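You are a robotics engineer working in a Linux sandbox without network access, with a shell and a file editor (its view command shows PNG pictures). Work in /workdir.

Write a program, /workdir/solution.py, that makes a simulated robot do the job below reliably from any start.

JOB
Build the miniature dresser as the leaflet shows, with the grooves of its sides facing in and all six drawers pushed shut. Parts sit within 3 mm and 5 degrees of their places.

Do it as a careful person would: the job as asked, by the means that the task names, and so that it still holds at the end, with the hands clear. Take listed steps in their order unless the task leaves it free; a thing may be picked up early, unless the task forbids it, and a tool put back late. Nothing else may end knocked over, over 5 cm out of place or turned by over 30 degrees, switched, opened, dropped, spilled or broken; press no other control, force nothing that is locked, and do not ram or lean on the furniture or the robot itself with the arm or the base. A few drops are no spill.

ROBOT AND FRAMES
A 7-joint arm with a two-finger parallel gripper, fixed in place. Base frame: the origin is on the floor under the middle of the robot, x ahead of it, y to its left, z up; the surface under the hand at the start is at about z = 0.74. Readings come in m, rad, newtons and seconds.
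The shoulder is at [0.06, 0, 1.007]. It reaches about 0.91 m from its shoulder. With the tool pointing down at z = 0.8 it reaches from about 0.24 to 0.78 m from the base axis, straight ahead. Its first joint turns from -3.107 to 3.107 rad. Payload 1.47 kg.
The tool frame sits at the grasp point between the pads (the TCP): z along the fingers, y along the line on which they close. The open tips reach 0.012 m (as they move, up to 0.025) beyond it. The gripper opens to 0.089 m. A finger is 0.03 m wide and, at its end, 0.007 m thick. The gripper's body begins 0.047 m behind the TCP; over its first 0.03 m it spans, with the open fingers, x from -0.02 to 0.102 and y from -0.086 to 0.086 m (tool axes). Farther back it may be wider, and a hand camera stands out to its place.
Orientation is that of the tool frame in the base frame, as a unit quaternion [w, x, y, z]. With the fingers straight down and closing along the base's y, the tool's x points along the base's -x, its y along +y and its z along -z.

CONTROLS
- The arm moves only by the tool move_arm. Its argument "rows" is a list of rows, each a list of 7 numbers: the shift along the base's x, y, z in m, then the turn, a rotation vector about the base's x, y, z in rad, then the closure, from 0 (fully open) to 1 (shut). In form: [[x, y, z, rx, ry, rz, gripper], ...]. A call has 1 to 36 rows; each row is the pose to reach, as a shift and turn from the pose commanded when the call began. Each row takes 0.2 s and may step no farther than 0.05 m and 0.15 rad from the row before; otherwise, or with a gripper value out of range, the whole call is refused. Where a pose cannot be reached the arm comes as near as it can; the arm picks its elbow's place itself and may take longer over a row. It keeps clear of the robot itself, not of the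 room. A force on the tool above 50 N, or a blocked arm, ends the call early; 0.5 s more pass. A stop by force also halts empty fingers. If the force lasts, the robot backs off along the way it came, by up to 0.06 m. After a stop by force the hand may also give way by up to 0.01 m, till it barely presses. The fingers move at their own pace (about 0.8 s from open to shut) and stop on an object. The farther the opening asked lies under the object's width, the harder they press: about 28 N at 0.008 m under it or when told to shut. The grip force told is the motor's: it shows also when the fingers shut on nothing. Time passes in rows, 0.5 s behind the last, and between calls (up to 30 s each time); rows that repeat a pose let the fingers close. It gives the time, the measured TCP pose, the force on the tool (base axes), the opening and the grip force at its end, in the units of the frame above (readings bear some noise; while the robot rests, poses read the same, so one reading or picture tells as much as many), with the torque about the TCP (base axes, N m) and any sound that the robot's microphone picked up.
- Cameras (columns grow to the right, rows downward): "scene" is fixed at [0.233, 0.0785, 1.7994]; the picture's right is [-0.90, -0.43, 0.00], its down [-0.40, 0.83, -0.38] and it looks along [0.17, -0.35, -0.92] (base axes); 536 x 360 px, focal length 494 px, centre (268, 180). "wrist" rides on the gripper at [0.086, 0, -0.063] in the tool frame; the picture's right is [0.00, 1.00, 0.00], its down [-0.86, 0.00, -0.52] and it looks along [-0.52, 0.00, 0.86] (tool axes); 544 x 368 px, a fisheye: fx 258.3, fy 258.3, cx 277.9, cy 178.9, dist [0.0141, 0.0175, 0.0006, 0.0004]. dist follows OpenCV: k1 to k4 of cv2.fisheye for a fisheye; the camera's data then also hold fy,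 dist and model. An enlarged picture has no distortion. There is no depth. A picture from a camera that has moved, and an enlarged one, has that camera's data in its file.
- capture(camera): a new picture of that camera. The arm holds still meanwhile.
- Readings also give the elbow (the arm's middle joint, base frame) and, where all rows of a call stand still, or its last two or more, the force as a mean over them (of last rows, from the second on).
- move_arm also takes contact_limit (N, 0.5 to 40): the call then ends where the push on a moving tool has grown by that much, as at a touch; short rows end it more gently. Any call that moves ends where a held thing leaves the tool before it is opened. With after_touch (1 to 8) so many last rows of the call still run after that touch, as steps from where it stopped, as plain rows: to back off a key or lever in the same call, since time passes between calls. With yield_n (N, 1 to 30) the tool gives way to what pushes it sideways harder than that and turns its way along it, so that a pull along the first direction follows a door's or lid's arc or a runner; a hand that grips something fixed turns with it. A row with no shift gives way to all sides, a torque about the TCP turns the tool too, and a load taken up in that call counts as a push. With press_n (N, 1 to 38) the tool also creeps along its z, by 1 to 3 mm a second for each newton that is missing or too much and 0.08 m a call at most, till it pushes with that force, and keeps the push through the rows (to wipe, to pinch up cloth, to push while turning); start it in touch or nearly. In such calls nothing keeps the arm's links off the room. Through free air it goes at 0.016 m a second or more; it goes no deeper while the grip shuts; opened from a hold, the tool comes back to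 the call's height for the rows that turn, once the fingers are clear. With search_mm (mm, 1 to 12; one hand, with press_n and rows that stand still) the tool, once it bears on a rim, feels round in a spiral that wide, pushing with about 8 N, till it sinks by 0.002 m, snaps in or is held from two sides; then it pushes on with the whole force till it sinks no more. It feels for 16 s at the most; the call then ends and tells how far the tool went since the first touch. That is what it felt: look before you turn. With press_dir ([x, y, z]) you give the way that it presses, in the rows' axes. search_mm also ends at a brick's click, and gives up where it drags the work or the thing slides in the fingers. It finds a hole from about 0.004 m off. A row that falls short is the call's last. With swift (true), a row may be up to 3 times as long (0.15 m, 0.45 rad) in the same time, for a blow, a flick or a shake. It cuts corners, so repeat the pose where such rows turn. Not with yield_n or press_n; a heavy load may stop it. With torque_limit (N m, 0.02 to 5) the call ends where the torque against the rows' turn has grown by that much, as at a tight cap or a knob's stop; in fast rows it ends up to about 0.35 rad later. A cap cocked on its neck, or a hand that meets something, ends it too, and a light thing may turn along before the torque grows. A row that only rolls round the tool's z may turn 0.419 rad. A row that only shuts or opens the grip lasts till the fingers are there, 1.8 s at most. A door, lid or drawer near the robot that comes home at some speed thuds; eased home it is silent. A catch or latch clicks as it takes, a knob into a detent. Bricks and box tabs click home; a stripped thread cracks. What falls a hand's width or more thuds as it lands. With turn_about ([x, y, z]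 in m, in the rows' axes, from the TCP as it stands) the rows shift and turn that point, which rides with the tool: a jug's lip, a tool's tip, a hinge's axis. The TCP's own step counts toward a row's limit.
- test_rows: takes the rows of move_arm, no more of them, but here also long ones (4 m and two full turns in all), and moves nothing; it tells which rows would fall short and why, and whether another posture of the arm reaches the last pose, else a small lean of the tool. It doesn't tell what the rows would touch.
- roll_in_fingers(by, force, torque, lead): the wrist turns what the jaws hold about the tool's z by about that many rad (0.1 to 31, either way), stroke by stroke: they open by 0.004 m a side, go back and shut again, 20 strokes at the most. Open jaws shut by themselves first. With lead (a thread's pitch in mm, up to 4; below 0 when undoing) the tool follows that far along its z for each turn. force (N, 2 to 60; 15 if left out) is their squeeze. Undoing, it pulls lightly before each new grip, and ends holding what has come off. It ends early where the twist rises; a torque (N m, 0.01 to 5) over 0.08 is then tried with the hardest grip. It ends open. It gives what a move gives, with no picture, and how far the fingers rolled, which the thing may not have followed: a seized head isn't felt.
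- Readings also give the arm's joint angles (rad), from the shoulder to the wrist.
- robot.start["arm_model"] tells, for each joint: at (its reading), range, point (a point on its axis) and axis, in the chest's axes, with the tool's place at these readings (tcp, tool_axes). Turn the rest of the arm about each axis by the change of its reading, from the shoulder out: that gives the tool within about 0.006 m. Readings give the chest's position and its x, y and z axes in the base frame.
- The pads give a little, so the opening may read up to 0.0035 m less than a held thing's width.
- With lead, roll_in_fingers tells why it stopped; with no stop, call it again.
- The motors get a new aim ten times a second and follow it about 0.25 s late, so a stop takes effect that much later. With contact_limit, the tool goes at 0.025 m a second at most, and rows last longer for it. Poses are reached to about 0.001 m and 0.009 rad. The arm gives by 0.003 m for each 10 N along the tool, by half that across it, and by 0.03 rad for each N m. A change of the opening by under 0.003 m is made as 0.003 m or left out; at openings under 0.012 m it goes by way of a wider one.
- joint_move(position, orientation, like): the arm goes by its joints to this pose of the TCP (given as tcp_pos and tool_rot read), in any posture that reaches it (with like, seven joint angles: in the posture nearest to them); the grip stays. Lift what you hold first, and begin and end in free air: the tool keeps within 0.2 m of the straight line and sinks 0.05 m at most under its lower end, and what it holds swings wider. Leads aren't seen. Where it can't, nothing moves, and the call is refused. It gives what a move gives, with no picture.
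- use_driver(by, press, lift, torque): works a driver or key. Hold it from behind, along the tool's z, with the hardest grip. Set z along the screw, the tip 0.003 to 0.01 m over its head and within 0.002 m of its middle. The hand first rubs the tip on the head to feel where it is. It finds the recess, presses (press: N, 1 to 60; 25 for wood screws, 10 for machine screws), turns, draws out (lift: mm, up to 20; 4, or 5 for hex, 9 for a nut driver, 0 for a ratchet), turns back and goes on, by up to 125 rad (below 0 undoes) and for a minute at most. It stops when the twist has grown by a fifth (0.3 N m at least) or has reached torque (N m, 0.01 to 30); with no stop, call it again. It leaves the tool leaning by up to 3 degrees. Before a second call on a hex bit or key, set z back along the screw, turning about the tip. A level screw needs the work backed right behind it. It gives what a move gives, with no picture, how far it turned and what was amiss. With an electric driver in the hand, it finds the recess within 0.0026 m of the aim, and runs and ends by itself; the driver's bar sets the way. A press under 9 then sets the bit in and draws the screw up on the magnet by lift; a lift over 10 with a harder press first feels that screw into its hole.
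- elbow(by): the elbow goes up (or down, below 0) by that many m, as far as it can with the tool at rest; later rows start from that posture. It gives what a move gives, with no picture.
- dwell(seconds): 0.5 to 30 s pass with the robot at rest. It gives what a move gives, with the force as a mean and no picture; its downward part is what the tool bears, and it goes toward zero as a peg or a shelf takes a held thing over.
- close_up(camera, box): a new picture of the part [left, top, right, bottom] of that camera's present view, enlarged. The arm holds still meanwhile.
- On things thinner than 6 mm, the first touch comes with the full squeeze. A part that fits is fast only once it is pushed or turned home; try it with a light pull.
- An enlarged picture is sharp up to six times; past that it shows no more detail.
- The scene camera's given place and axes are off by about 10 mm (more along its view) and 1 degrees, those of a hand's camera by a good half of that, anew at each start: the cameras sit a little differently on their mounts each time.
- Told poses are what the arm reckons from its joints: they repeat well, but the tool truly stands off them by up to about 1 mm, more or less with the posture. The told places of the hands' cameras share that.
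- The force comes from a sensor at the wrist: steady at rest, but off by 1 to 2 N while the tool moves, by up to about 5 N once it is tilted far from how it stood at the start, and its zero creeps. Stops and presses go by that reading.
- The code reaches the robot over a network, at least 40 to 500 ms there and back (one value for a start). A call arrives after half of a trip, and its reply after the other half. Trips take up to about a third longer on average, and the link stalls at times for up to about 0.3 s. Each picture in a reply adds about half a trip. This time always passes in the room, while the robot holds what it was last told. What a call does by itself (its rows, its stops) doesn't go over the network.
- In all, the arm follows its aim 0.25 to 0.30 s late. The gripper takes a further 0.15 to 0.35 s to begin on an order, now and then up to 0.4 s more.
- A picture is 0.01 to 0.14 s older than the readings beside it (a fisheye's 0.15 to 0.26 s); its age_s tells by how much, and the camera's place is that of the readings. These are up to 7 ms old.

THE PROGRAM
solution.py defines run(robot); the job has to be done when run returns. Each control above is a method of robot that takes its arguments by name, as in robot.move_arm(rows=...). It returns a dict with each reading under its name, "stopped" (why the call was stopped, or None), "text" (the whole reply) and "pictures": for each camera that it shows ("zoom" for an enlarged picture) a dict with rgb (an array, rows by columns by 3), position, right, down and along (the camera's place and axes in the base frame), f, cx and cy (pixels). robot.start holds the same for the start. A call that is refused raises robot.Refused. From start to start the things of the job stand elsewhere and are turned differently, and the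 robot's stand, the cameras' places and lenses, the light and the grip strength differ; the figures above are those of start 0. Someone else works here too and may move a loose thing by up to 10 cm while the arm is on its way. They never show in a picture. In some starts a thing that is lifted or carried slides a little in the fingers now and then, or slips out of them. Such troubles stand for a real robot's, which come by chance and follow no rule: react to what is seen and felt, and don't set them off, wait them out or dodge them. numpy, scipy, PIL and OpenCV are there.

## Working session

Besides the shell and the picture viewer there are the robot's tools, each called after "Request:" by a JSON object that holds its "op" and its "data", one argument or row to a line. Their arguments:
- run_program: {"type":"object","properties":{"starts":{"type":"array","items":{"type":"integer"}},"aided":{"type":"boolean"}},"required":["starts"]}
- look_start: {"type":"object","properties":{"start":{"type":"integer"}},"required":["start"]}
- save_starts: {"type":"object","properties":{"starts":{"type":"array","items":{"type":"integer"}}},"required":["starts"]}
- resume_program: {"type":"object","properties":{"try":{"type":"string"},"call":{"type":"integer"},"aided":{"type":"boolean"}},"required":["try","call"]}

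Start 0 reads:
clock: 0.0
tcp_pos: [0.1248, -0.4876, 1.0886]
tool_rot: [0.0, 0.0, 1.0, 0.0]
wrist_force: [0.0, 0.0, 0.0]
ft_torque: [0.0, 0.0, 0.0]
gripper_width: 0.0889
gripper_force: 0.1
joint angles: [-1.438, 0.049, 0.0, 1.635, 0.0, 1.457, 1.703]
elbow: [0.069, -0.0658, 1.2971]
chest position: [0.0, -0.0, 1.0071]
chest axes: [[1.0, -0.0002, 0.0], [0.0002, 1.0, 0.0], [0.0, 0.0, 1.0]]
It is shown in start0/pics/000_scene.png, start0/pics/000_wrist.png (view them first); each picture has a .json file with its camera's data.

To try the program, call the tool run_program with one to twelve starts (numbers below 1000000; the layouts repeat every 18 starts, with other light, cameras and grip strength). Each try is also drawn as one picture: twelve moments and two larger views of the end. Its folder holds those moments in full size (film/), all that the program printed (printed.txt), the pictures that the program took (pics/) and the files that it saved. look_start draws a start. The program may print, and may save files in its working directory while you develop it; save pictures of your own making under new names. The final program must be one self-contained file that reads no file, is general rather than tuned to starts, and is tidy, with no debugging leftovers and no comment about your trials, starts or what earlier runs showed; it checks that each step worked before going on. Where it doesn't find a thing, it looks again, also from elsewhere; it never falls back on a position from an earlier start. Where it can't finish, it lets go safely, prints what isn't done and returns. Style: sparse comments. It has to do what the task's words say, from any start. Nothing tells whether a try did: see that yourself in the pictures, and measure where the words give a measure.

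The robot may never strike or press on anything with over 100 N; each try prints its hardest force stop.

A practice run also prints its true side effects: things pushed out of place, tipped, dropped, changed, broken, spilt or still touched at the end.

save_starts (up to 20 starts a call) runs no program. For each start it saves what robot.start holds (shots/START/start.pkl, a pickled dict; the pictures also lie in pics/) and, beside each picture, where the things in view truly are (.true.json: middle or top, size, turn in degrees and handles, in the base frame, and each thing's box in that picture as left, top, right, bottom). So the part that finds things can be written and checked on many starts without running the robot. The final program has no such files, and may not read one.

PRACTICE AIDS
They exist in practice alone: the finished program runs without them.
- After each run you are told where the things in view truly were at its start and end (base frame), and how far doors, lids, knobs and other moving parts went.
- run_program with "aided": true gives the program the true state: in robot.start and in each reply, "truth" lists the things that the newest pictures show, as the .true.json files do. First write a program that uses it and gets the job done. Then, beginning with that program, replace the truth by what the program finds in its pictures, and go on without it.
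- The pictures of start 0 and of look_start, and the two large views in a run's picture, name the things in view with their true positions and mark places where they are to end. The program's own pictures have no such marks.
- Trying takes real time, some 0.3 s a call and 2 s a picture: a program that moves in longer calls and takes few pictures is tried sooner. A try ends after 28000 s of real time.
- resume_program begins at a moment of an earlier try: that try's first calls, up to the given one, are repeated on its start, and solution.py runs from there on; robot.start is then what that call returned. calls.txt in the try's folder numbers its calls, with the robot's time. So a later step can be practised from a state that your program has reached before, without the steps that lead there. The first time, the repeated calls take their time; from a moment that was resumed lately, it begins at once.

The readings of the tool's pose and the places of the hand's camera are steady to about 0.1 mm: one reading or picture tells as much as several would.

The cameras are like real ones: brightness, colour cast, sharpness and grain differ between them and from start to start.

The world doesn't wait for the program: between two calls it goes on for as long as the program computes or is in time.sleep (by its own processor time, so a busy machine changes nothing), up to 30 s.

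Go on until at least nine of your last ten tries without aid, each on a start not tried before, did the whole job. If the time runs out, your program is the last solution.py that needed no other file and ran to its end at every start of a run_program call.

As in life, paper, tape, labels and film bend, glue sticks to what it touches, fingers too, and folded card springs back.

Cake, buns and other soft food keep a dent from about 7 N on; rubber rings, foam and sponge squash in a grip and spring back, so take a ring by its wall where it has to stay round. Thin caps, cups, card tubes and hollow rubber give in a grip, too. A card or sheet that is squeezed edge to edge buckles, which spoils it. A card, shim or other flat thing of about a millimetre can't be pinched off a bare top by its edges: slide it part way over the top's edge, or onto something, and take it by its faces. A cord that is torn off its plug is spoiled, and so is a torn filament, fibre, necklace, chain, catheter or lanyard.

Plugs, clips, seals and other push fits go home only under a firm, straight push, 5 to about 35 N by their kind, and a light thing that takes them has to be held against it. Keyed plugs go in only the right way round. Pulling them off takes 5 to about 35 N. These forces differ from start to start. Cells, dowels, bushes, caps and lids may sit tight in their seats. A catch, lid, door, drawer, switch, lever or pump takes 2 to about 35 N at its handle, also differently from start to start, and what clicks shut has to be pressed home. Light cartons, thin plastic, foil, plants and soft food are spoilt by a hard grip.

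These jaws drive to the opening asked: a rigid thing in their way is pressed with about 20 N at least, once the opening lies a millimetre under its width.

```bash
cd /workdir; ls -laR . | head -60; cat start0/pics/*.json; nproc; free -g; python3 -c "import sys; print(sys.version)"; pip list 2>/dev/null
```

```text
.:
total 16
drwxr-xr-x  4 agent agent 4096 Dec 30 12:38 .
drwxr-xr-x 22 root  root  4096 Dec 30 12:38 ..
drwxr-xr-x  2 agent agent 4096 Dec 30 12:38 pics
drwxr-xr-x  3 agent agent 4096 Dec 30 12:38 start0

./pics:
total 8
drwxr-xr-x 2 agent agent 4096 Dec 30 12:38 .
drwxr-xr-x 4 agent agent 4096 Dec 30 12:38 ..

./start0:
total 12
drwxr-xr-x 3 agent agent 4096 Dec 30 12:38 .
drwxr-xr-x 4 agent agent 4096 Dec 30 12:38 ..
drwxr-xr-x 2 agent agent 4096 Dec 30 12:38 pics

./start0/pics:
total 660
drwxr-xr-x 2 agent agent   4096 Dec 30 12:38 .
drwxr-xr-x 3 agent agent   4096 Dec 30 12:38 ..
-rw-r--r-- 1 agent agent    196 Jan  1  1970 000_scene.json
-rw-r--r-- 1 agent agent 346784 Jan  1  1970 000_scene.png
-rw-r--r-- 1 agent agent    271 Jan  1  1970 000_wrist.json
-rw-r--r-- 1 agent agent 308977 Jan  1  1970 000_wrist.png
{"position": [0.233, 0.0785, 1.7994], "right": [-0.9022, -0.4314, 0.0], "down": [-0.3983, 0.833, -0.384], "along": [0.1656, -0.3464, -0.9234], "f": 494.5, "cx": 268.0, "cy": 180.0, "age_s": 0.091}{"position": [0.0393, -0.488, 1.1515], "right": [0.0005, 1.0, 0.0001], "down": [0.8561, -0.0004, 0.5169], "along": [0.5169, -0.0002, -0.8561], "f": 258.3, "cx": 277.9, "cy": 178.9, "fy": 258.3, "dist": [0.0141, 0.0175, 0.0006, 0.0004], "model": "fisheye", "age_s": 0.257}2
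               total        used        free      shared  buff/cache   available
Mem:               3           0           3           0           0           3
Swap:              0           0           0
3.13.15 (main, Aug  5 2026, 12:25:43) [GCC 15.3.0]
```

View /workdir/start0/pics/000_scene.png

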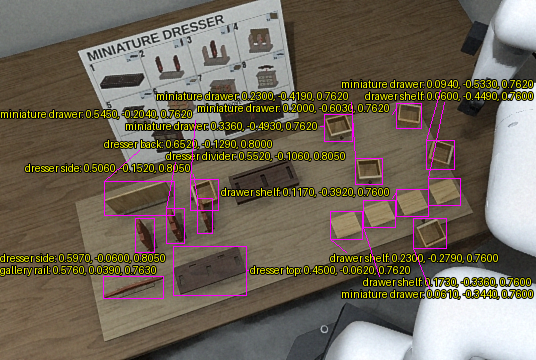

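View /workdir/start0/pics/000_wrist.png

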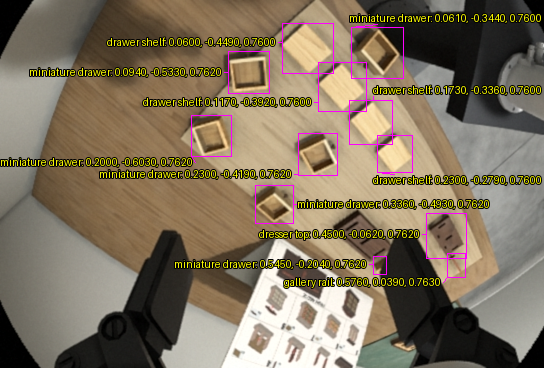

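Request:
{"op": "save_starts", "data": {
  "starts": [0,1,2,3,4,5,6,7,8,9,10,11,12,13,14,15,16,17]
}}

```text
shots/0: start.pkl, pics/000_scene.true.json, pics/000_wrist.true.json
shots/1: start.pkl, pics/000_scene.true.json, pics/000_wrist.true.json
shots/2: start.pkl, pics/000_scene.true.json, pics/000_wrist.true.json
shots/3: start.pkl, pics/000_scene.true.json, pics/000_wrist.true.json
shots/4: start.pkl, pics/000_scene.true.json, pics/000_wrist.true.json
shots/5: start.pkl, pics/000_scene.true.json, pics/000_wrist.true.json
shots/6: start.pkl, pics/000_scene.true.json, pics/000_wrist.true.json
shots/7: start.pkl, pics/000_scene.true.json, pics/000_wrist.true.json
shots/8: start.pkl, pics/000_scene.true.json, pics/000_wrist.true.json
shots/9: start.pkl, pics/000_scene.true.json, pics/000_wrist.true.json
shots/10: start.pkl, pics/000_scene.true.json, pics/000_wrist.true.json
shots/11: start.pkl, pics/000_scene.true.json, pics/000_wrist.true.json
shots/12: start.pkl, pics/000_scene.true.json, pics/000_wrist.true.json
shots/13: start.pkl, pics/000_scene.true.json, pics/000_wrist.true.json
shots/14: start.pkl, pics/000_scene.true.json, pics/000_wrist.true.json
shots/15: start.pkl, pics/000_scene.true.json, pics/000_wrist.true.json
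shots/16: start.pkl, pics/000_scene.true.json, pics/000_wrist.true.json
shots/17: start.pkl, pics/000_scene.true.json, pics/000_wrist.true.json
```

```bash
cd /workdir; ls -R . | head -40; python3 -c "import numpy, scipy, cv2, PIL; print(numpy.__version__, scipy.__version__, cv2.__version__, PIL.__version__)"; which gcc g++ cc; python3 -c "import matplotlib" 
```

```text
.:
pics
shots
start0

./pics:

./shots:
0
1
10
11
12
13
14
15
16
17
2
3
4
5
6
7
8
9

./shots/0:
pics
start.pkl

./shots/0/pics:
000_scene.json
000_scene.png
000_scene.true.json
000_wrist.json
000_wrist.png
000_wrist.true.json

./shots/1:
2.3.5 1.16.1 4.12.0 12.3.0which: no gcc in (/usr/local/sbin:/usr/local/bin:/usr/sbin:/usr/bin:/sbin:/bin)
which: no g++ in (/usr/local/sbin:/usr/local/bin:/usr/sbin:/usr/bin:/sbin:/bin)
which: no cc in (/usr/local/sbin:/usr/local/bin:/usr/sbin:/usr/bin:/sbin:/bin)
Traceback (most recent call last):
  File "<string>", line 1, in <module>
    import matplotlib
ModuleNotFoundError: No module named 'matplotlib'
```

```bash
cd /workdir; cat shots/0/pics/000_scene.true.json; echo; python3 -c "
import pickle
s=pickle.load(open('shots/0/start.pkl','rb'))
for k,v in s.items():
    if k=='pictures':
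        for c,p in v.items(): print(c,{a:(b if a!='rgb' else b.shape) for a,b in p.items()})
    else: print(k,v)
"
```

```text
{"time_s": 0.0, "things": [{"name": "dresser side", "centre": [0.506, -0.152, 0.805], "size": [0.008, 0.048, 0.113], "yaw": -135.0, "tilt": 0, "foot_top_z": [0.749, 0.862], "box": [197, 198, 212, 233]}, {"name": "dresser divider", "centre": [0.552, -0.106, 0.805], "size": [0.01, 0.048, 0.113], "yaw": -135.0, "tilt": 0, "foot_top_z": [0.749, 0.862], "box": [166, 208, 184, 243]}, {"name": "dresser side", "centre": [0.597, -0.06, 0.805], "size": [0.008, 0.048, 0.113], "yaw": 45.0, "tilt": 0, "foot_top_z": [0.749, 0.862], "box": [135, 218, 154, 252]}, {"name": "dresser back", "centre": [0.652, -0.129, 0.8], "size": [0.13, 0.004, 0.102], "yaw": -135.0, "tilt": 3, "foot_top_z": [0.749, 0.851], "box": [104, 181, 174, 215]}, {"name": "dresser top", "centre": [0.45, -0.062, 0.762], "size": [0.144, 0.058, 0.009], "yaw": -135.0, "tilt": 0, "foot_top_z": [0.758, 0.767], "box": [173, 246, 246, 295]}, {"name": "gallery rail", "centre": [0.576, 0.039, 0.763], "size": [0.124, 0.005, 0.029], "yaw": -135.0, "tilt": 0, "foot_top_z": [0.749, 0.778], "box": [103, 276, 163, 298]}, {"name": "drawer shelf", "centre": [0.23, -0.279, 0.76], "size": [0.057, 0.048, 0.004], "yaw": -135.0, "tilt": 0, "foot_top_z": [0.758, 0.762], "box": [330, 211, 362, 239]}, {"name": "drawer shelf", "centre": [0.173, -0.336, 0.76], "size": [0.057, 0.048, 0.004], "yaw": -135.0, "tilt": 0, "foot_top_z": [0.758, 0.762], "box": [363, 200, 395, 227]}, {"name": "drawer shelf", "centre": [0.117, -0.392, 0.76], "size": [0.057, 0.048, 0.004], "yaw": -135.0, "tilt": 0, "foot_top_z": [0.758, 0.762], "box": [396, 189, 428, 216]}, {"name": "drawer shelf", "centre": [0.06, -0.449, 0.76], "size": [0.057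, 0.048, 0.004], "yaw": -135.0, "tilt": 0, "foot_top_z": [0.758, 0.762], "box": [428, 178, 460, 205]}, {"name": "miniature drawer", "centre": [0.336, -0.493, 0.762], "size": [0.051, 0.056, 0.026], "yaw": -139.0, "tilt": 0, "foot_top_z": [0.749, 0.775], "box": [324, 114, 352, 141]}, {"name": "miniature drawer", "centre": [0.061, -0.344, 0.76], "size": [0.051, 0.056, 0.026], "yaw": 50.0, "tilt": 16, "foot_top_z": [0.739, 0.781], "box": [413, 218, 446, 248]}, {"name": "miniature drawer", "centre": [0.2, -0.603, 0.762], "size": [0.051, 0.056, 0.026], "yaw": 15.0, "tilt": 0, "foot_top_z": [0.749, 0.775], "box": [396, 103, 421, 128]}, {"name": "miniature drawer", "centre": [0.545, -0.204, 0.762], "size": [0.051, 0.056, 0.026], "yaw": 136.0, "tilt": 0, "foot_top_z": [0.749, 0.775], "box": [190, 179, 218, 210]}, {"name": "miniature drawer", "centre": [0.23, -0.419, 0.762], "size": [0.051, 0.056, 0.026], "yaw": -150.0, "tilt": 0, "foot_top_z": [0.749, 0.775], "box": [355, 158, 382, 184]}, {"name": "miniature drawer", "centre": [0.094, -0.533, 0.762], "size": [0.051, 0.056, 0.026], "yaw": -85.0, "tilt": 0, "foot_top_z": [0.749, 0.775], "box": [426, 140, 454, 169]}]}
stopped None
text clock: 0.0
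tcp_pos: [0.1248, -0.4876, 1.0886]
tool_rot: [0.0, 0.0, 1.0, 0.0]
wrist_force: [0.0, 0.0, 0.0]
ft_torque: [0.0, 0.0, 0.0]
gripper_width: 0.0889
gripper_force: 0.1
joint angles: [-1.438, 0.049, 0.0, 1.635, 0.0, 1.457, 1.703]
elbow: [0.069, -0.0658, 1.2971]
chest position: [0.0, -0.0, 1.0071]
chest axes: [[1.0, -0.0002, 0.0], [0.0002, 1.0, 0.0], [0.0, 0.0, 1.0]]
clock 0.0
tcp_pos [0.1248, -0.4876, 1.0886]
tool_rot [0.0, 0.0, 1.0, 0.0]
wrist_force [0.0, 0.0, 0.0]
ft_torque [0.0, 0.0, 0.0]
gripper_width 0.0889
gripper_force 0.1
joint angles [-1.438, 0.049, 0.0, 1.635, 0.0, 1.457, 1.703]
elbow [0.069, -0.0658, 1.2971]
chest position [0.0, -0.0, 1.0071]
chest axes [[1.0, -0.0002, 0.0], [0.0002, 1.0, 0.0], [0.0, 0.0, 1.0]]
scene {'position': array([0.233 , 0.0785, 1.7994]), 'right': array([-0.9022, -0.4314,  0.    ]), 'down': array([-0.3983,  0.833 , -0.384 ]), 'along': array([ 0.1656, -0.3464, -0.9234]), 'f': 494.5, 'cx': 268.0, 'cy': 180.0, 'age_s': 0.091, 'rgb': (360, 536, 3)}
wrist {'position': array([ 0.0393, -0.488 ,  1.1515]), 'right': array([5.e-04, 1.e+00, 1.e-04]), 'down': array([ 8.561e-01, -4.000e-04,  5.169e-01]), 'along': array([ 5.169e-01, -2.000e-04, -8.561e-01]), 'f': 258.3, 'cx': 277.9, 'cy': 178.9, 'fy': 258.3, 'dist': array([0.0141, 0.0175, 0.0006, 0.0004]), 'model': 'fisheye', 'age_s': 0.257, 'rgb': (368, 544, 3)}
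arm_model {'at': [-1.43867, 0.04922, 0.0007, 1.63502, -0.00035, 1.45752, 1.70292], 'range': [[-3.05433, 3.05433], [-2.02458, 2.05949], [-3.05433, 3.05433], [-0.05236, 3.15905], [-3.05433, 3.05433], [-1.65806, 3.10669], [-3.05433, 3.05433]], 'point': [[0.06, 0.0, 0.0], [0.06, 0.0, 0.0], [0.0619, -0.0143, 0.2926], [0.0688, -0.0663, 0.2901], [0.115, -0.4123, 0.3283], [0.115, -0.4123, 0.3283], [0.1251, -0.4876, 0.2312]], 'axis': [[0.0, 0.0, 1.0], [0.9913, 0.1317, 0.0], [0.0065, -0.0488, 0.9988], [0.9912, 0.1324, 0.0], [0.1315, -0.9848, -0.1133], [0.9912, 0.1324, -0.0003], [-0.0003, 0.0002, -1.0]], 'slides': [False, False, False, False, False, False, False], 'tcp': [0.125, -0.4876, 0.0815], 'tool_axes': [[-1.0, -0.0007, 0.0003], [-0.0007, 1.0, 0.0002], [-0.0003, 0.0002, -1.0]]}
```

Request:
{"op": "look_start", "data": {
  "start": 1
}}

```text
clock: 0.0
tcp_pos: [0.4159, 0.2039, 1.0279]
tool_rot: [0.0, 0.0, 1.0, 0.0]
wrist_force: [0.0, 0.0, 0.0]
ft_torque: [0.0, 0.0, 0.0]
gripper_width: 0.0887
gripper_force: 0.0
joint angles: [1.136, -0.274, -0.546, 2.107, -0.148, 1.274, -2.492]
elbow: [0.07, -0.044, 1.301]
chest position: [0.0002, 0.0001, 1.0069]
chest axes: [[1.0, 0.0, 0.0], [0.0, 1.0, 0.0], [0.0, 0.0, 1.0]]
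pictures: runs/002_start1/pics/000_scene.png, runs/002_start1/pics/000_wrist.png
```

View /workdir/runs/002_start1/pics/000_scene.png

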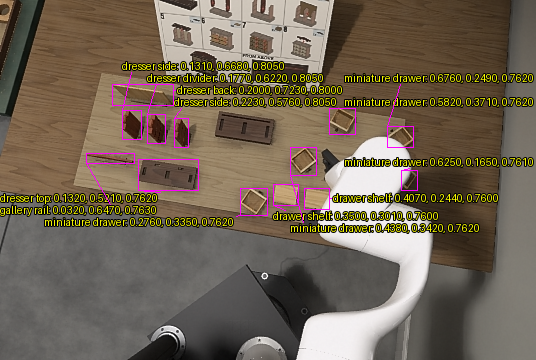

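```bash
cd /workdir; mkdir -p tmp; python3 -c "
import pickle, numpy as np, cv2
for g in range(2):
    ims=[]
    for i in range(g*9,g*9+9):
        s=pickle.load(open(f'shots/{i}/start.pkl','rb'))
        im=s['pictures']['scene']['rgb']
        print(i, im.shape, s['pictures']['wrist']['rgb'].shape, s['tcp_pos'], s['tool_rot'], s['pictures']['scene']['position'], s['pictures']['scene']['f'], s['pictures']['wrist']['f'], s['chest position'])
        im=cv2.resize(im,(536,360))
        im=im.copy(); cv2.putText(im,str(i),(5,20),0,0.7,(255,255,0),2)
        ims.append(im)
    m=np.vstack([np.hstack(ims[r*3:r*3+3]) for r in range(3)])
    cv2.imwrite(f'tmp/scenes{g}.png',m[...,::-1])
"
```

```text
0 (360, 536, 3) (368, 544, 3) [0.1248, -0.4876, 1.0886] [0.0, 0.0, 1.0, 0.0] [0.233  0.0785 1.7994] 494.5 258.3 [0.0, -0.0, 1.0071]
1 (360, 536, 3) (368, 544, 3) [0.4159, 0.2039, 1.0279] [0.0, 0.0, 1.0, 0.0] [0.2428 0.1925 1.8337] 416.5 258.3 [0.0002, 0.0001, 1.0069]
2 (360, 536, 3) (368, 544, 3) [0.4705, -0.2533, 1.0213] [0.001, 0.0, 1.0, -0.001] [0.125  0.2249 1.8236] 484.8 258.3 [-0.0, 0.0001, 1.0069]
3 (360, 536, 3) (368, 544, 3) [0.4249, 0.3229, 1.0364] [-0.001, 0.0, 1.0, 0.0] [-0.0767  0.2296  1.7915] 494.5 258.3 [0.0, 0.0, 1.007]
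4 (360, 536, 3) (368, 544, 3) [0.2991, 0.2466, 1.005] [0.0, 0.0, 1.0, 0.0] [ 0.0406 -0.4529  1.639 ] 335.4 258.3 [0.0, -0.0, 1.007]
5 (360, 536, 3) (368, 544, 3) [0.1632, 0.4267, 0.9906] [0.0, 0.0, 1.0, 0.0] [0.1818 0.2339 1.8533] 488.6 258.3 [-0.0001, -0.0002, 1.007]
6 (360, 536, 3) (368, 544, 3) [0.4397, 0.1746, 1.06] [0.0, 0.0, 1.0, 0.0] [-0.1364  0.2961  2.1365] 494.5 258.3 [-0.0002, -0.0001, 1.0069]
7 (360, 536, 3) (368, 544, 3) [0.333, -0.3017, 1.002] [0.0, 0.0, 1.0, 0.0] [0.1403 0.0944 1.837 ] 494.5 258.3 [-0.0, 0.0001, 1.0068]
8 (360, 536, 3) (368, 544, 3) [0.4562, 0.2772, 1.0053] [0.0, 0.0, 1.0, 0.0] [-0.4546  0.3155  1.3911] 494.5 258.3 [-0.0, -0.0003, 1.007]
9 (360, 536, 3) (368, 544, 3) [0.4173, 0.2004, 1.0338] [0.0, 0.0, 1.0, 0.0] [-0.0273  0.4021  1.7655] 367.7 258.3 [-0.0002, -0.0001, 1.007]
10 (360, 536, 3) (368, 544, 3) [0.1066, 0.4939, 1.0028] [0.0, 0.0, 1.0, 0.0] [ 0.3049 -0.0042  1.8246] 344.2 258.3 [0.0, 0.0001, 1.0069]
11 (360, 536, 3) (368, 544, 3) [0.3928, 0.0407, 1.0729] [0.0, 0.0, 1.0, 0.0] [0.0893 0.2855 1.8743] 455.2 258.3 [0.0001, -0.0001, 1.007]
12 (360, 536, 3) (368, 544, 3) [0.3055, 0.3236, 1.0261] [0.0, -0.001, 1.0, -0.001] [-0.459   0.527   1.5237] 400.0 258.3 [0.0001, -0.0002, 1.0069]
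13 (360, 536, 3) (368, 544, 3) [0.2822, -0.4054, 1.0287] [0.0, 0.0, 1.0, 0.0] [0.0788 0.1373 1.8271] 494.5 258.3 [-0.0001, -0.0001, 1.0071]
14 (360, 536, 3) (368, 544, 3) [0.4159, 0.1047, 1.0418] [0.001, 0.0, 1.0, -0.001] [0.0112 0.2279 1.8025] 462.2 258.3 [-0.0, 0.0001, 1.0072]
15 (360, 536, 3) (368, 544, 3) [0.3097, 0.3109, 1.0492] [0.0, 0.0, 1.0, 0.0] [0.1366 0.1961 2.1517] 494.5 258.3 [-0.0001, 0.0001, 1.007]
16 (360, 536, 3) (368, 544, 3) [0.3774, 0.1379, 1.1001] [0.0, 0.001, 1.0, 0.002] [ 0.0167 -0.3149  2.1362] 494.5 258.3 [0.0002, 0.0002, 1.007]
17 (360, 536, 3) (368, 544, 3) [0.4142, 0.3371, 1.0476] [0.0, 0.0, 1.0, 0.0] [-0.5244  0.6895  1.3815] 441.4 258.3 [0.0001, -0.0001, 1.007]
```

View /workdir/tmp/scenes0.png

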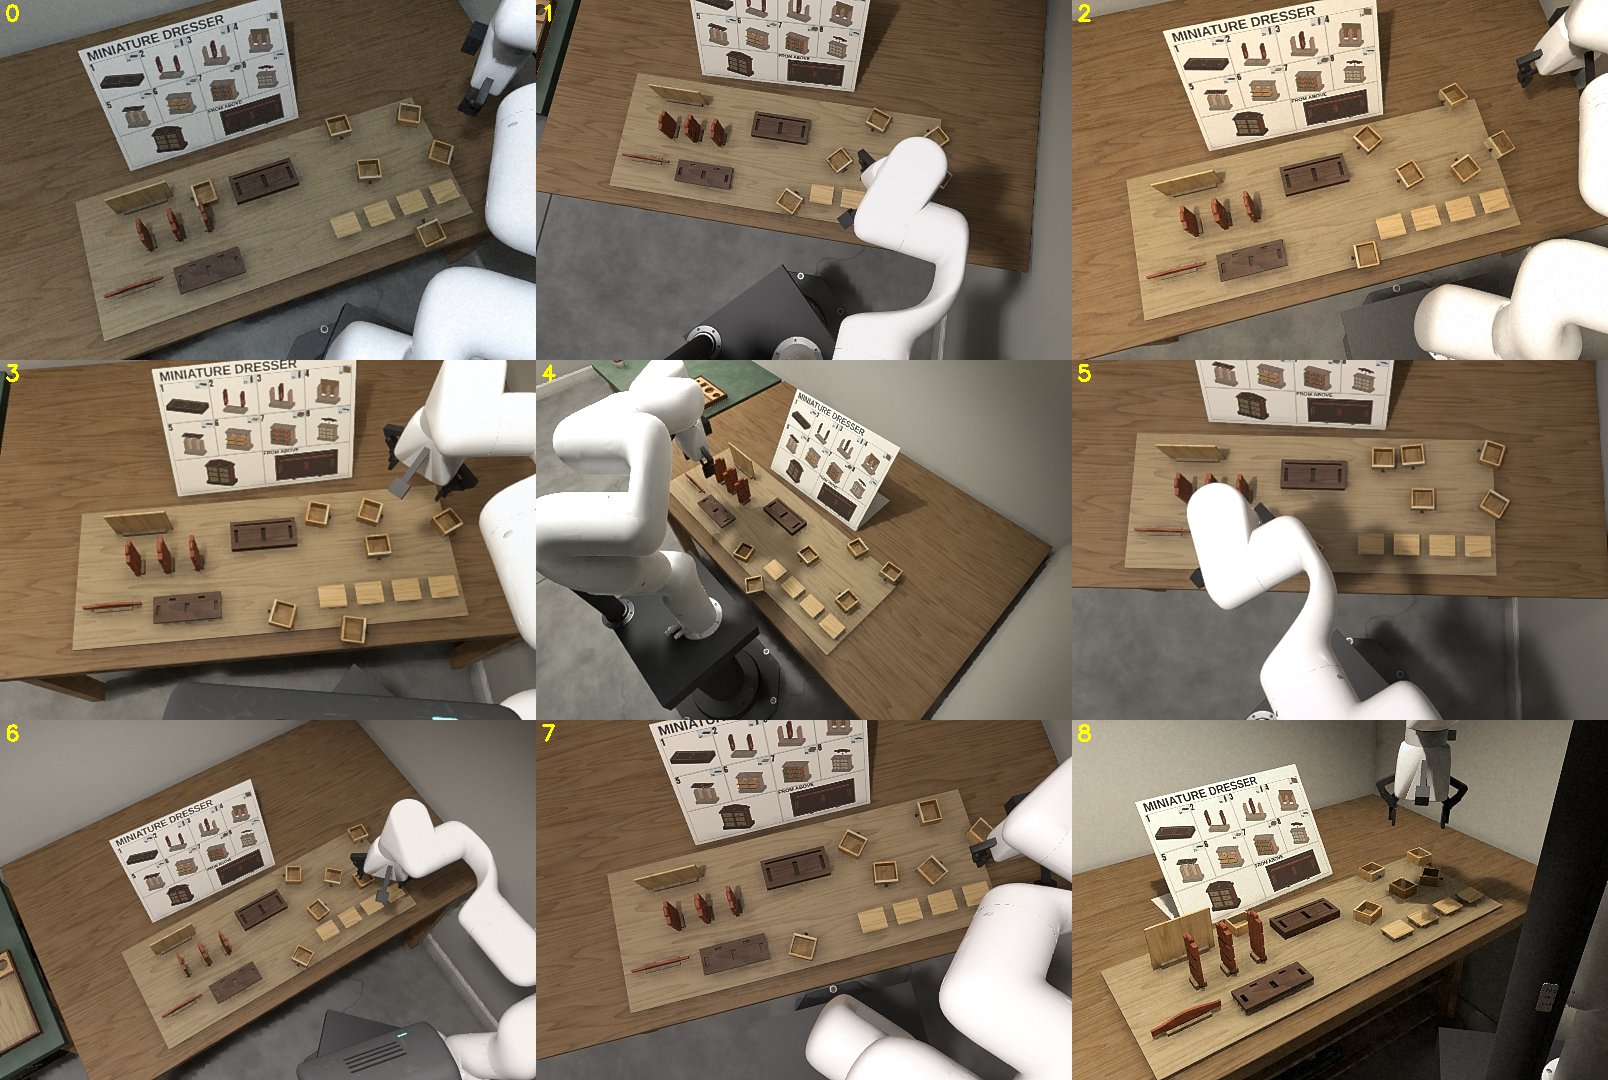

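View /workdir/tmp/scenes1.png

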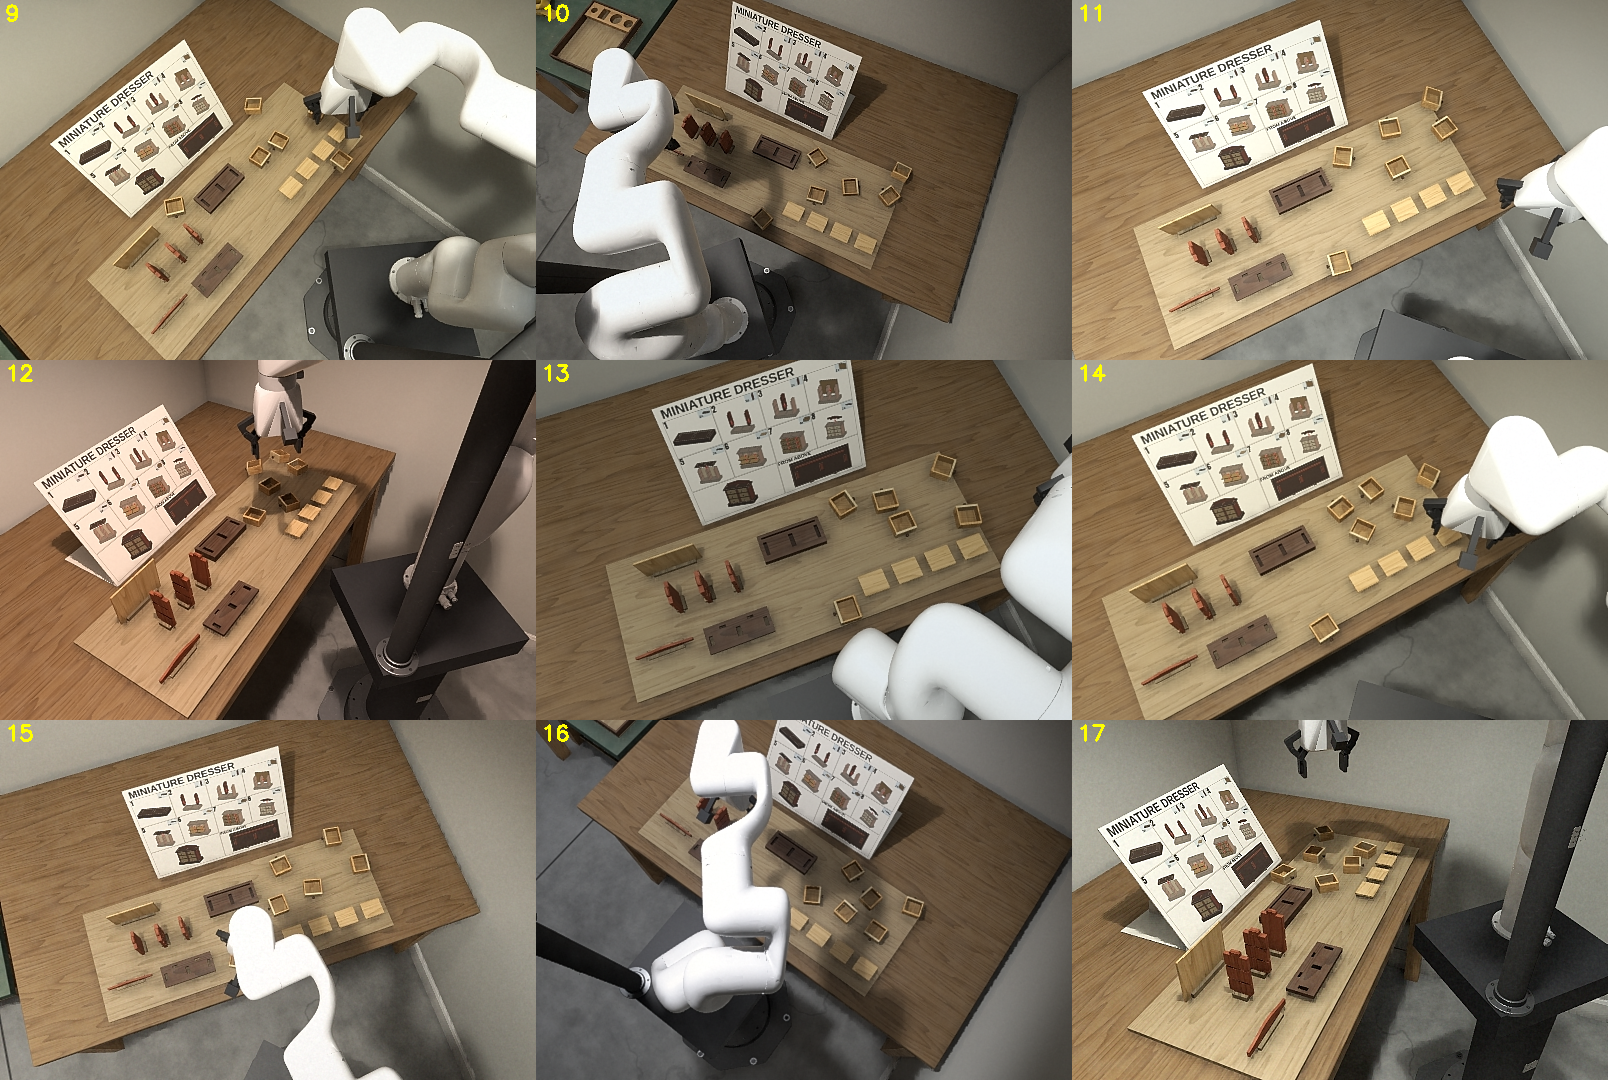

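```bash
cd /workdir; cat > tmp/lay.py <<'E'
import json, numpy as np
for i in range(18):
    th={}
    for c in ('scene','wrist'):
        for t in json.load(open(f'shots/{i}/pics/000_{c}.true.json'))['things']:
            th[(t['name'],tuple(t['centre']))]=t
    th=list(th.values())
    ref=[t for t in th if t['name']=='dresser top'] or [t for t in th if t['name']=='gallery rail']
    r=ref[0]; a=np.radians(r['yaw']); R=np.array([[np.cos(a),np.sin(a)],[-np.sin(a),np.cos(a)]])
    print('start',i,'ref',r['name'],r['centre'],r['yaw'],'shoulder in kit', np.round(R@(np.array([.06,0])-r['centre'][:2]),3))
    for t in sorted(th,key=lambda t:t['name']):
        p=R@(np.array(t['centre'][:2])-r['centre'][:2])
        if i<2 or 'mini' in t['name'] or 'side' in t['name']:
            print('   ',t['name'],np.round(p,3),t['centre'][2],(t['yaw']-r['yaw']+180)%360-180,t['tilt'],t['size'] if i<1 else '', 'r=%.2f'%np.hypot(t['centre'][0]-.06,t['centre'][1]))
E
python3 tmp/lay.py
```

```text
start 0 ref dresser top [0.45, -0.062, 0.762] -135.0 shoulder in kit [ 0.232 -0.32 ]
    drawer shelf [ 0.309 -0.002] 0.76 0.0 0 [0.057, 0.048, 0.004] r=0.33
    drawer shelf [ 0.39  -0.002] 0.76 0.0 0 [0.057, 0.048, 0.004] r=0.35
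    drawer shelf [ 0.469 -0.002] 0.76 0.0 0 [0.057, 0.048, 0.004] r=0.40
    drawer shelf [ 0.549 -0.002] 0.76 0.0 0 [0.057, 0.048, 0.004] r=0.45
    dresser back [-0.095  0.19 ] 0.8 0.0 3 [0.13, 0.004, 0.102] r=0.61
    dresser divider [-0.041  0.103] 0.805 0.0 0 [0.01, 0.048, 0.113] r=0.50
    dresser side [0.024 0.103] 0.805 0.0 0 [0.008, 0.048, 0.113] r=0.47
    dresser side [-0.105  0.103] 0.805 -180.0 0 [0.008, 0.048, 0.113] r=0.54
    dresser top [0. 0.] 0.762 0.0 0 [0.144, 0.058, 0.009] r=0.39
    gallery rail [-0.161  0.018] 0.763 0.0 0 [0.124, 0.005, 0.029] r=0.52
    miniature drawer [0.385 0.224] 0.762 -4.0 0 [0.051, 0.056, 0.026] r=0.57
    miniature drawer [ 0.474 -0.076] 0.76 -175.0 16 [0.051, 0.056, 0.026] r=0.34
    miniature drawer [0.559 0.206] 0.762 150.0 0 [0.051, 0.056, 0.026] r=0.62
    miniature drawer [0.033 0.168] 0.762 -89.0 0 [0.051, 0.056, 0.026] r=0.53
    miniature drawer [0.408 0.097] 0.762 -15.0 0 [0.051, 0.056, 0.026] r=0.45
    miniature drawer [0.585 0.081] 0.762 50.0 0 [0.051, 0.056, 0.026] r=0.53
start 1 ref dresser top [0.132, 0.521, 0.762] -45.0 shoulder in kit [ 0.317 -0.419]
    drawer shelf [ 0.31  -0.001] 0.76 0.0 0  r=0.42
    drawer shelf [ 0.39  -0.001] 0.76 0.0 0  r=0.42
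    drawer shelf [ 0.47  -0.002] 0.76 0.0 0  r=0.44
    drawer shelf [ 0.55  -0.001] 0.76 0.0 0  r=0.48
    dresser back [-0.095  0.191] 0.8 0.0 3  r=0.74
    dresser divider [-0.04   0.103] 0.805 0.0 0  r=0.63
    dresser side [0.025 0.103] 0.805 0.0 0  r=0.60
    dresser side [-0.105  0.103] 0.805 -180.0 0  r=0.67
    dresser top [0. 0.] 0.762 0.0 0  r=0.53
    gallery rail [-0.16   0.018] 0.763 0.0 0  r=0.65
    miniature drawer [0.6   0.097] 0.761 149.0 15  r=0.59
    miniature drawer [0.424 0.212] 0.762 -21.0 0  r=0.64
    miniature drawer [0.577 0.192] 0.762 -135.0 0  r=0.66
    miniature drawer [0.343 0.09 ] 0.762 47.0 0  r=0.51
    miniature drawer [ 0.233 -0.03 ] 0.762 155.0 0  r=0.40
    miniature drawer [0.499 0.081] 0.762 -92.0 0  r=0.53
start 2 ref dresser top [0.312, 0.375, 0.762] -90.0 shoulder in kit [ 0.375 -0.252]
    dresser side [0.025 0.103] 0.805 0.0 0  r=0.50
    dresser side [-0.105  0.103] 0.805 -180.0 0  r=0.60
    miniature drawer [0.31  0.206] 0.762 -61.0 0  r=0.46
    miniature drawer [ 0.237 -0.05 ] 0.762 -93.0 0  r=0.24
    miniature drawer [0.538 0.264] 0.76 -76.0 13  r=0.54
    miniature drawer [0.38  0.101] 0.762 -74.0 0  r=0.35
    miniature drawer [0.604 0.12 ] 0.76 -74.0 14  r=0.44
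    miniature drawer [0.507 0.087] 0.762 -159.0 0  r=0.36
start 3 ref dresser top [0.026, 0.556, 0.762] -45.0 shoulder in kit [ 0.417 -0.369]
    dresser side [0.025 0.104] 0.805 0.0 0  r=0.61
    dresser side [-0.105  0.104] 0.805 -180.0 0  r=0.70
    miniature drawer [0.305 0.192] 0.762 73.0 0  r=0.57
    miniature drawer [ 0.196 -0.032] 0.762 -111.0 0  r=0.40
    miniature drawer [0.426 0.187] 0.762 65.0 0  r=0.56
    miniature drawer [ 0.346 -0.078] 0.76 78.0 14  r=0.30
    miniature drawer [0.425 0.1  ] 0.762 0.0 0  r=0.47
    miniature drawer [0.593 0.143] 0.762 25.0 0  r=0.54
start 4 ref dresser top [0.312, 0.275, 0.762] -90.0 shoulder in kit [ 0.275 -0.252]
    dresser side [0.025 0.103] 0.805 0.0 0  r=0.43
    dresser side [-0.105  0.103] 0.805 -180.0 0  r=0.52
    miniature drawer [0.344 0.101] 0.762 -4.0 0  r=0.36
    miniature drawer [0.432 0.239] 0.762 167.0 0  r=0.52
    miniature drawer [0.557 0.239] 0.762 5.0 0  r=0.57
    miniature drawer [ 0.194 -0.033] 0.762 -71.0 0  r=0.23
    miniature drawer [ 0.313 -0.081] 0.759 55.0 12  r=0.18
    miniature drawer [0.525 0.08 ] 0.762 -95.0 0  r=0.42
start 5 ref dresser top [0.132, 0.521, 0.762] -45.0 shoulder in kit [ 0.317 -0.419]
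    dresser side [0.025 0.103] 0.805 0.0 0  r=0.60
    dresser side [-0.105  0.103] 0.805 -180.0 0  r=0.67
    miniature drawer [0.335 0.194] 0.762 0.0 0  r=0.61
    miniature drawer [0.402 0.202] 0.762 6.0 0  r=0.63
    miniature drawer [0.582 0.214] 0.762 -108.0 0  r=0.69
    miniature drawer [ 0.169 -0.022] 0.762 -34.0 0  r=0.42
    miniature drawer [0.426 0.099] 0.762 0.0 0  r=0.53
    miniature drawer [0.589 0.098] 0.762 149.0 0  r=0.58
start 6 ref dresser top [0.168, 0.486, 0.762] -45.0 shoulder in kit [ 0.267 -0.42 ]
    dresser side [0.025 0.103] 0.805 0.0 0  r=0.58
    dresser side [-0.105  0.103] 0.805 -180.0 0  r=0.64
    miniature drawer [ 0.2   -0.035] 0.762 -59.0 0  r=0.39
    miniature drawer [0.314 0.205] 0.762 -121.0 0  r=0.63
    miniature drawer [0.573 0.219] 0.762 -6.0 0  r=0.71
    miniature drawer [0.324 0.065] 0.762 100.0 0  r=0.49
    miniature drawer [0.416 0.132] 0.762 -43.0 0  r=0.57
    miniature drawer [0.498 0.086] 0.762 179.0 0  r=0.56
start 7 ref dresser top [0.312, 0.225, 0.762] -90.0 shoulder in kit [ 0.225 -0.252]
    dresser side [0.025 0.103] 0.805 0.0 0  r=0.41
    dresser side [-0.105  0.103] 0.805 -180.0 0  r=0.48
    miniature drawer [0.317 0.18 ] 0.762 138.0 0  r=0.44
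    miniature drawer [0.501 0.208] 0.762 -92.0 0  r=0.54
    miniature drawer [0.608 0.133] 0.759 122.0 13  r=0.54
    miniature drawer [ 0.149 -0.018] 0.762 152.0 0  r=0.25
    miniature drawer [0.365 0.09 ] 0.762 -10.0 0  r=0.37
    miniature drawer [0.472 0.074] 0.762 117.0 0  r=0.41
start 8 ref dresser top [0.203, 0.521, 0.762] -45.0 shoulder in kit [ 0.267 -0.47 ]
    dresser side [0.025 0.103] 0.805 0.0 0  r=0.62
    dresser side [-0.105  0.103] 0.805 -180.0 0  r=0.68
    miniature drawer [0.045 0.221] 0.762 -176.0 0  r=0.73
    miniature drawer [0.429 0.221] 0.762 6.0 0  r=0.71
    miniature drawer [0.596 0.214] 0.762 88.0 0  r=0.76
    miniature drawer [0.297 0.089] 0.762 -161.0 0  r=0.56
    miniature drawer [0.443 0.117] 0.762 96.0 0  r=0.61
    miniature drawer [0.537 0.112] 0.762 36.0 0  r=0.64
start 9 ref dresser top [0.132, 0.521, 0.762] -45.0 shoulder in kit [ 0.317 -0.419]
    dresser side [0.025 0.103] 0.805 0.0 0  r=0.60
    dresser side [-0.105  0.103] 0.805 -180.0 0  r=0.67
    miniature drawer [0.327 0.126] 0.762 7.0 0  r=0.55
    miniature drawer [ 0.47  -0.064] 0.762 -90.0 0  r=0.39
    miniature drawer [0.455 0.266] 0.759 125.0 12  r=0.70
    miniature drawer [0.047 0.21 ] 0.762 -36.0 0  r=0.68
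    miniature drawer [0.4  0.12] 0.762 -79.0 0  r=0.55
    miniature drawer [0.567 0.099] 0.762 -168.0 0  r=0.58
start 10 ref dresser top [0.132, 0.45, 0.762] -45.0 shoulder in kit [ 0.267 -0.369]
    dresser side [0.025 0.104] 0.805 0.0 0  r=0.53
    dresser side [-0.105  0.104] 0.805 -180.0 0  r=0.60
    miniature drawer [0.303 0.188] 0.762 -32.0 0  r=0.56
    miniature drawer [0.444 0.146] 0.762 118.0 0  r=0.54
    miniature drawer [0.571 0.263] 0.759 175.0 19  r=0.70
    miniature drawer [0.354 0.071] 0.762 8.0 0  r=0.45
    miniature drawer [ 0.231 -0.068] 0.762 -20.0 0  r=0.30
    miniature drawer [0.559 0.169] 0.762 -120.0 0  r=0.61
start 11 ref dresser top [0.132, 0.521, 0.762] -45.0 shoulder in kit [ 0.317 -0.419]
    dresser side [0.025 0.103] 0.805 0.0 0  r=0.60
    dresser side [-0.105  0.103] 0.805 -180.0 0  r=0.67
    miniature drawer [0.315 0.187] 0.762 58.0 0  r=0.61
    miniature drawer [0.459 0.214] 0.762 166.0 0  r=0.65
    miniature drawer [0.607 0.238] 0.76 51.0 13  r=0.72
    miniature drawer [ 0.181 -0.052] 0.762 -99.0 0  r=0.39
    miniature drawer [0.426 0.099] 0.762 0.0 0  r=0.53
    miniature drawer [0.586 0.151] 0.762 -172.0 0  r=0.63
start 12 ref dresser top [0.097, 0.486, 0.762] -45.0 shoulder in kit [ 0.317 -0.37 ]
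    dresser side [0.025 0.103] 0.805 0.0 0  r=0.56
    dresser side [-0.105  0.103] 0.805 -180.0 0  r=0.63
    miniature drawer [0.393 0.071] 0.762 -123.0 0  r=0.45
    miniature drawer [0.438 0.164] 0.762 164.0 0  r=0.55
    miniature drawer [0.501 0.26 ] 0.761 -147.0 15  r=0.66
    miniature drawer [0.296 0.124] 0.762 95.0 0  r=0.49
    miniature drawer [0.598 0.219] 0.762 -113.0 15  r=0.65
    miniature drawer [0.573 0.138] 0.762 162.0 0  r=0.57
start 13 ref dresser top [0.312, 0.225, 0.762] -90.0 shoulder in kit [ 0.225 -0.252]
    dresser side [0.025 0.103] 0.805 0.0 0  r=0.41
    dresser side [-0.105  0.103] 0.805 -180.0 0  r=0.48
    miniature drawer [0.32  0.197] 0.762 102.0 0  r=0.46
    miniature drawer [0.412 0.174] 0.762 173.0 0  r=0.47
    miniature drawer [0.579 0.199] 0.762 48.0 0  r=0.57
    miniature drawer [ 0.229 -0.04 ] 0.762 -92.0 0  r=0.21
    miniature drawer [0.425 0.099] 0.762 0.0 0  r=0.40
    miniature drawer [0.574 0.071] 0.762 165.0 0  r=0.48
start 14 ref dresser top [0.168, 0.486, 0.762] -45.0 shoulder in kit [ 0.267 -0.42 ]
    dresser side [0.025 0.103] 0.805 0.0 0  r=0.58
    dresser side [-0.105  0.103] 0.805 -180.0 0  r=0.64
    miniature drawer [0.351 0.189] 0.762 -168.0 0  r=0.61
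    miniature drawer [0.443 0.194] 0.762 -80.0 0  r=0.64
    miniature drawer [0.602 0.158] 0.76 37.0 14  r=0.67
    miniature drawer [ 0.173 -0.068] 0.762 5.0 0  r=0.36
    miniature drawer [0.366 0.103] 0.762 -55.0 0  r=0.53
    miniature drawer [0.491 0.112] 0.762 -135.0 0  r=0.58
start 15 ref dresser top [0.238, 0.486, 0.762] -45.0 shoulder in kit [ 0.218 -0.47 ]
    dresser side [0.025 0.103] 0.805 0.0 0  r=0.60
    dresser side [-0.105  0.103] 0.805 -180.0 0  r=0.66
    miniature drawer [0.343 0.209] 0.762 -174.0 0  r=0.69
    miniature drawer [0.294 0.093] 0.762 -88.0 0  r=0.57
    miniature drawer [0.517 0.243] 0.762 -99.0 0  r=0.77
    miniature drawer [ 0.141 -0.024] 0.762 -27.0 0  r=0.45
    miniature drawer [0.408 0.107] 0.762 -14.0 0  r=0.61
    miniature drawer [0.571 0.134] 0.762 81.0 0  r=0.70
start 16 ref dresser top [0.312, 0.225, 0.762] -90.0 shoulder in kit [ 0.225 -0.252]
    dresser side [0.025 0.103] 0.805 0.0 0  r=0.41
    dresser side [-0.105  0.103] 0.805 -180.0 0  r=0.48
    miniature drawer [0.362 0.214] 0.762 69.0 0  r=0.49
    miniature drawer [0.445 0.177] 0.762 -100.0 0  r=0.48
    miniature drawer [0.561 0.23 ] 0.762 -165.0 0  r=0.59
    miniature drawer [0.309 0.085] 0.762 121.0 0  r=0.35
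    miniature drawer [0.413 0.103] 0.762 173.0 0  r=0.40
    miniature drawer [0.515 0.099] 0.762 0.0 0  r=0.46
start 17 ref dresser top [0.097, 0.486, 0.762] -45.0 shoulder in kit [ 0.317 -0.37 ]
    dresser side [0.025 0.103] 0.805 0.0 0  r=0.56
    dresser side [-0.105  0.103] 0.805 -180.0 0  r=0.63
    miniature drawer [0.294 0.223] 0.762 -12.0 0  r=0.59
    miniature drawer [0.425 0.193] 0.762 0.0 0  r=0.57
    miniature drawer [0.554 0.23 ] 0.762 -135.0 0  r=0.64
    miniature drawer [0.299 0.107] 0.762 130.0 0  r=0.48
    miniature drawer [0.409 0.072] 0.762 20.0 0  r=0.45
    miniature drawer [0.504 0.071] 0.762 76.0 0  r=0.48
```

```bash
cd /workdir; cat > solution.py <<'E'
import numpy as np, cv2, time
def run(robot):
    print([m for m in dir(robot) if not m.startswith('_')])
    print(robot.start.keys())
    print(robot.start.get('truth'))
    boxes=[[70,0,310,170],[75,30,195,110],[170,0,300,90],[100,85,220,170],[190,60,310,140],[220,150,310,215],[95,175,225,260],[95,240,255,305],[320,170,470,250]]
    for i,b in enumerate(boxes):
        t=time.time()
        r=robot.close_up(camera='scene',box=b)
        print(time.time()-t, r['text'], {k:(v if k!='rgb' else v.shape) for k,v in r['pictures']['zoom'].items()})
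    t=time.time()
    r=robot.move_arm(rows=[[0,0,0.02,0,0,0,0]])
    print(time.time()-t, r['text'], r.keys(), r['pictures'].keys())
E
```

```text
(no output)
```

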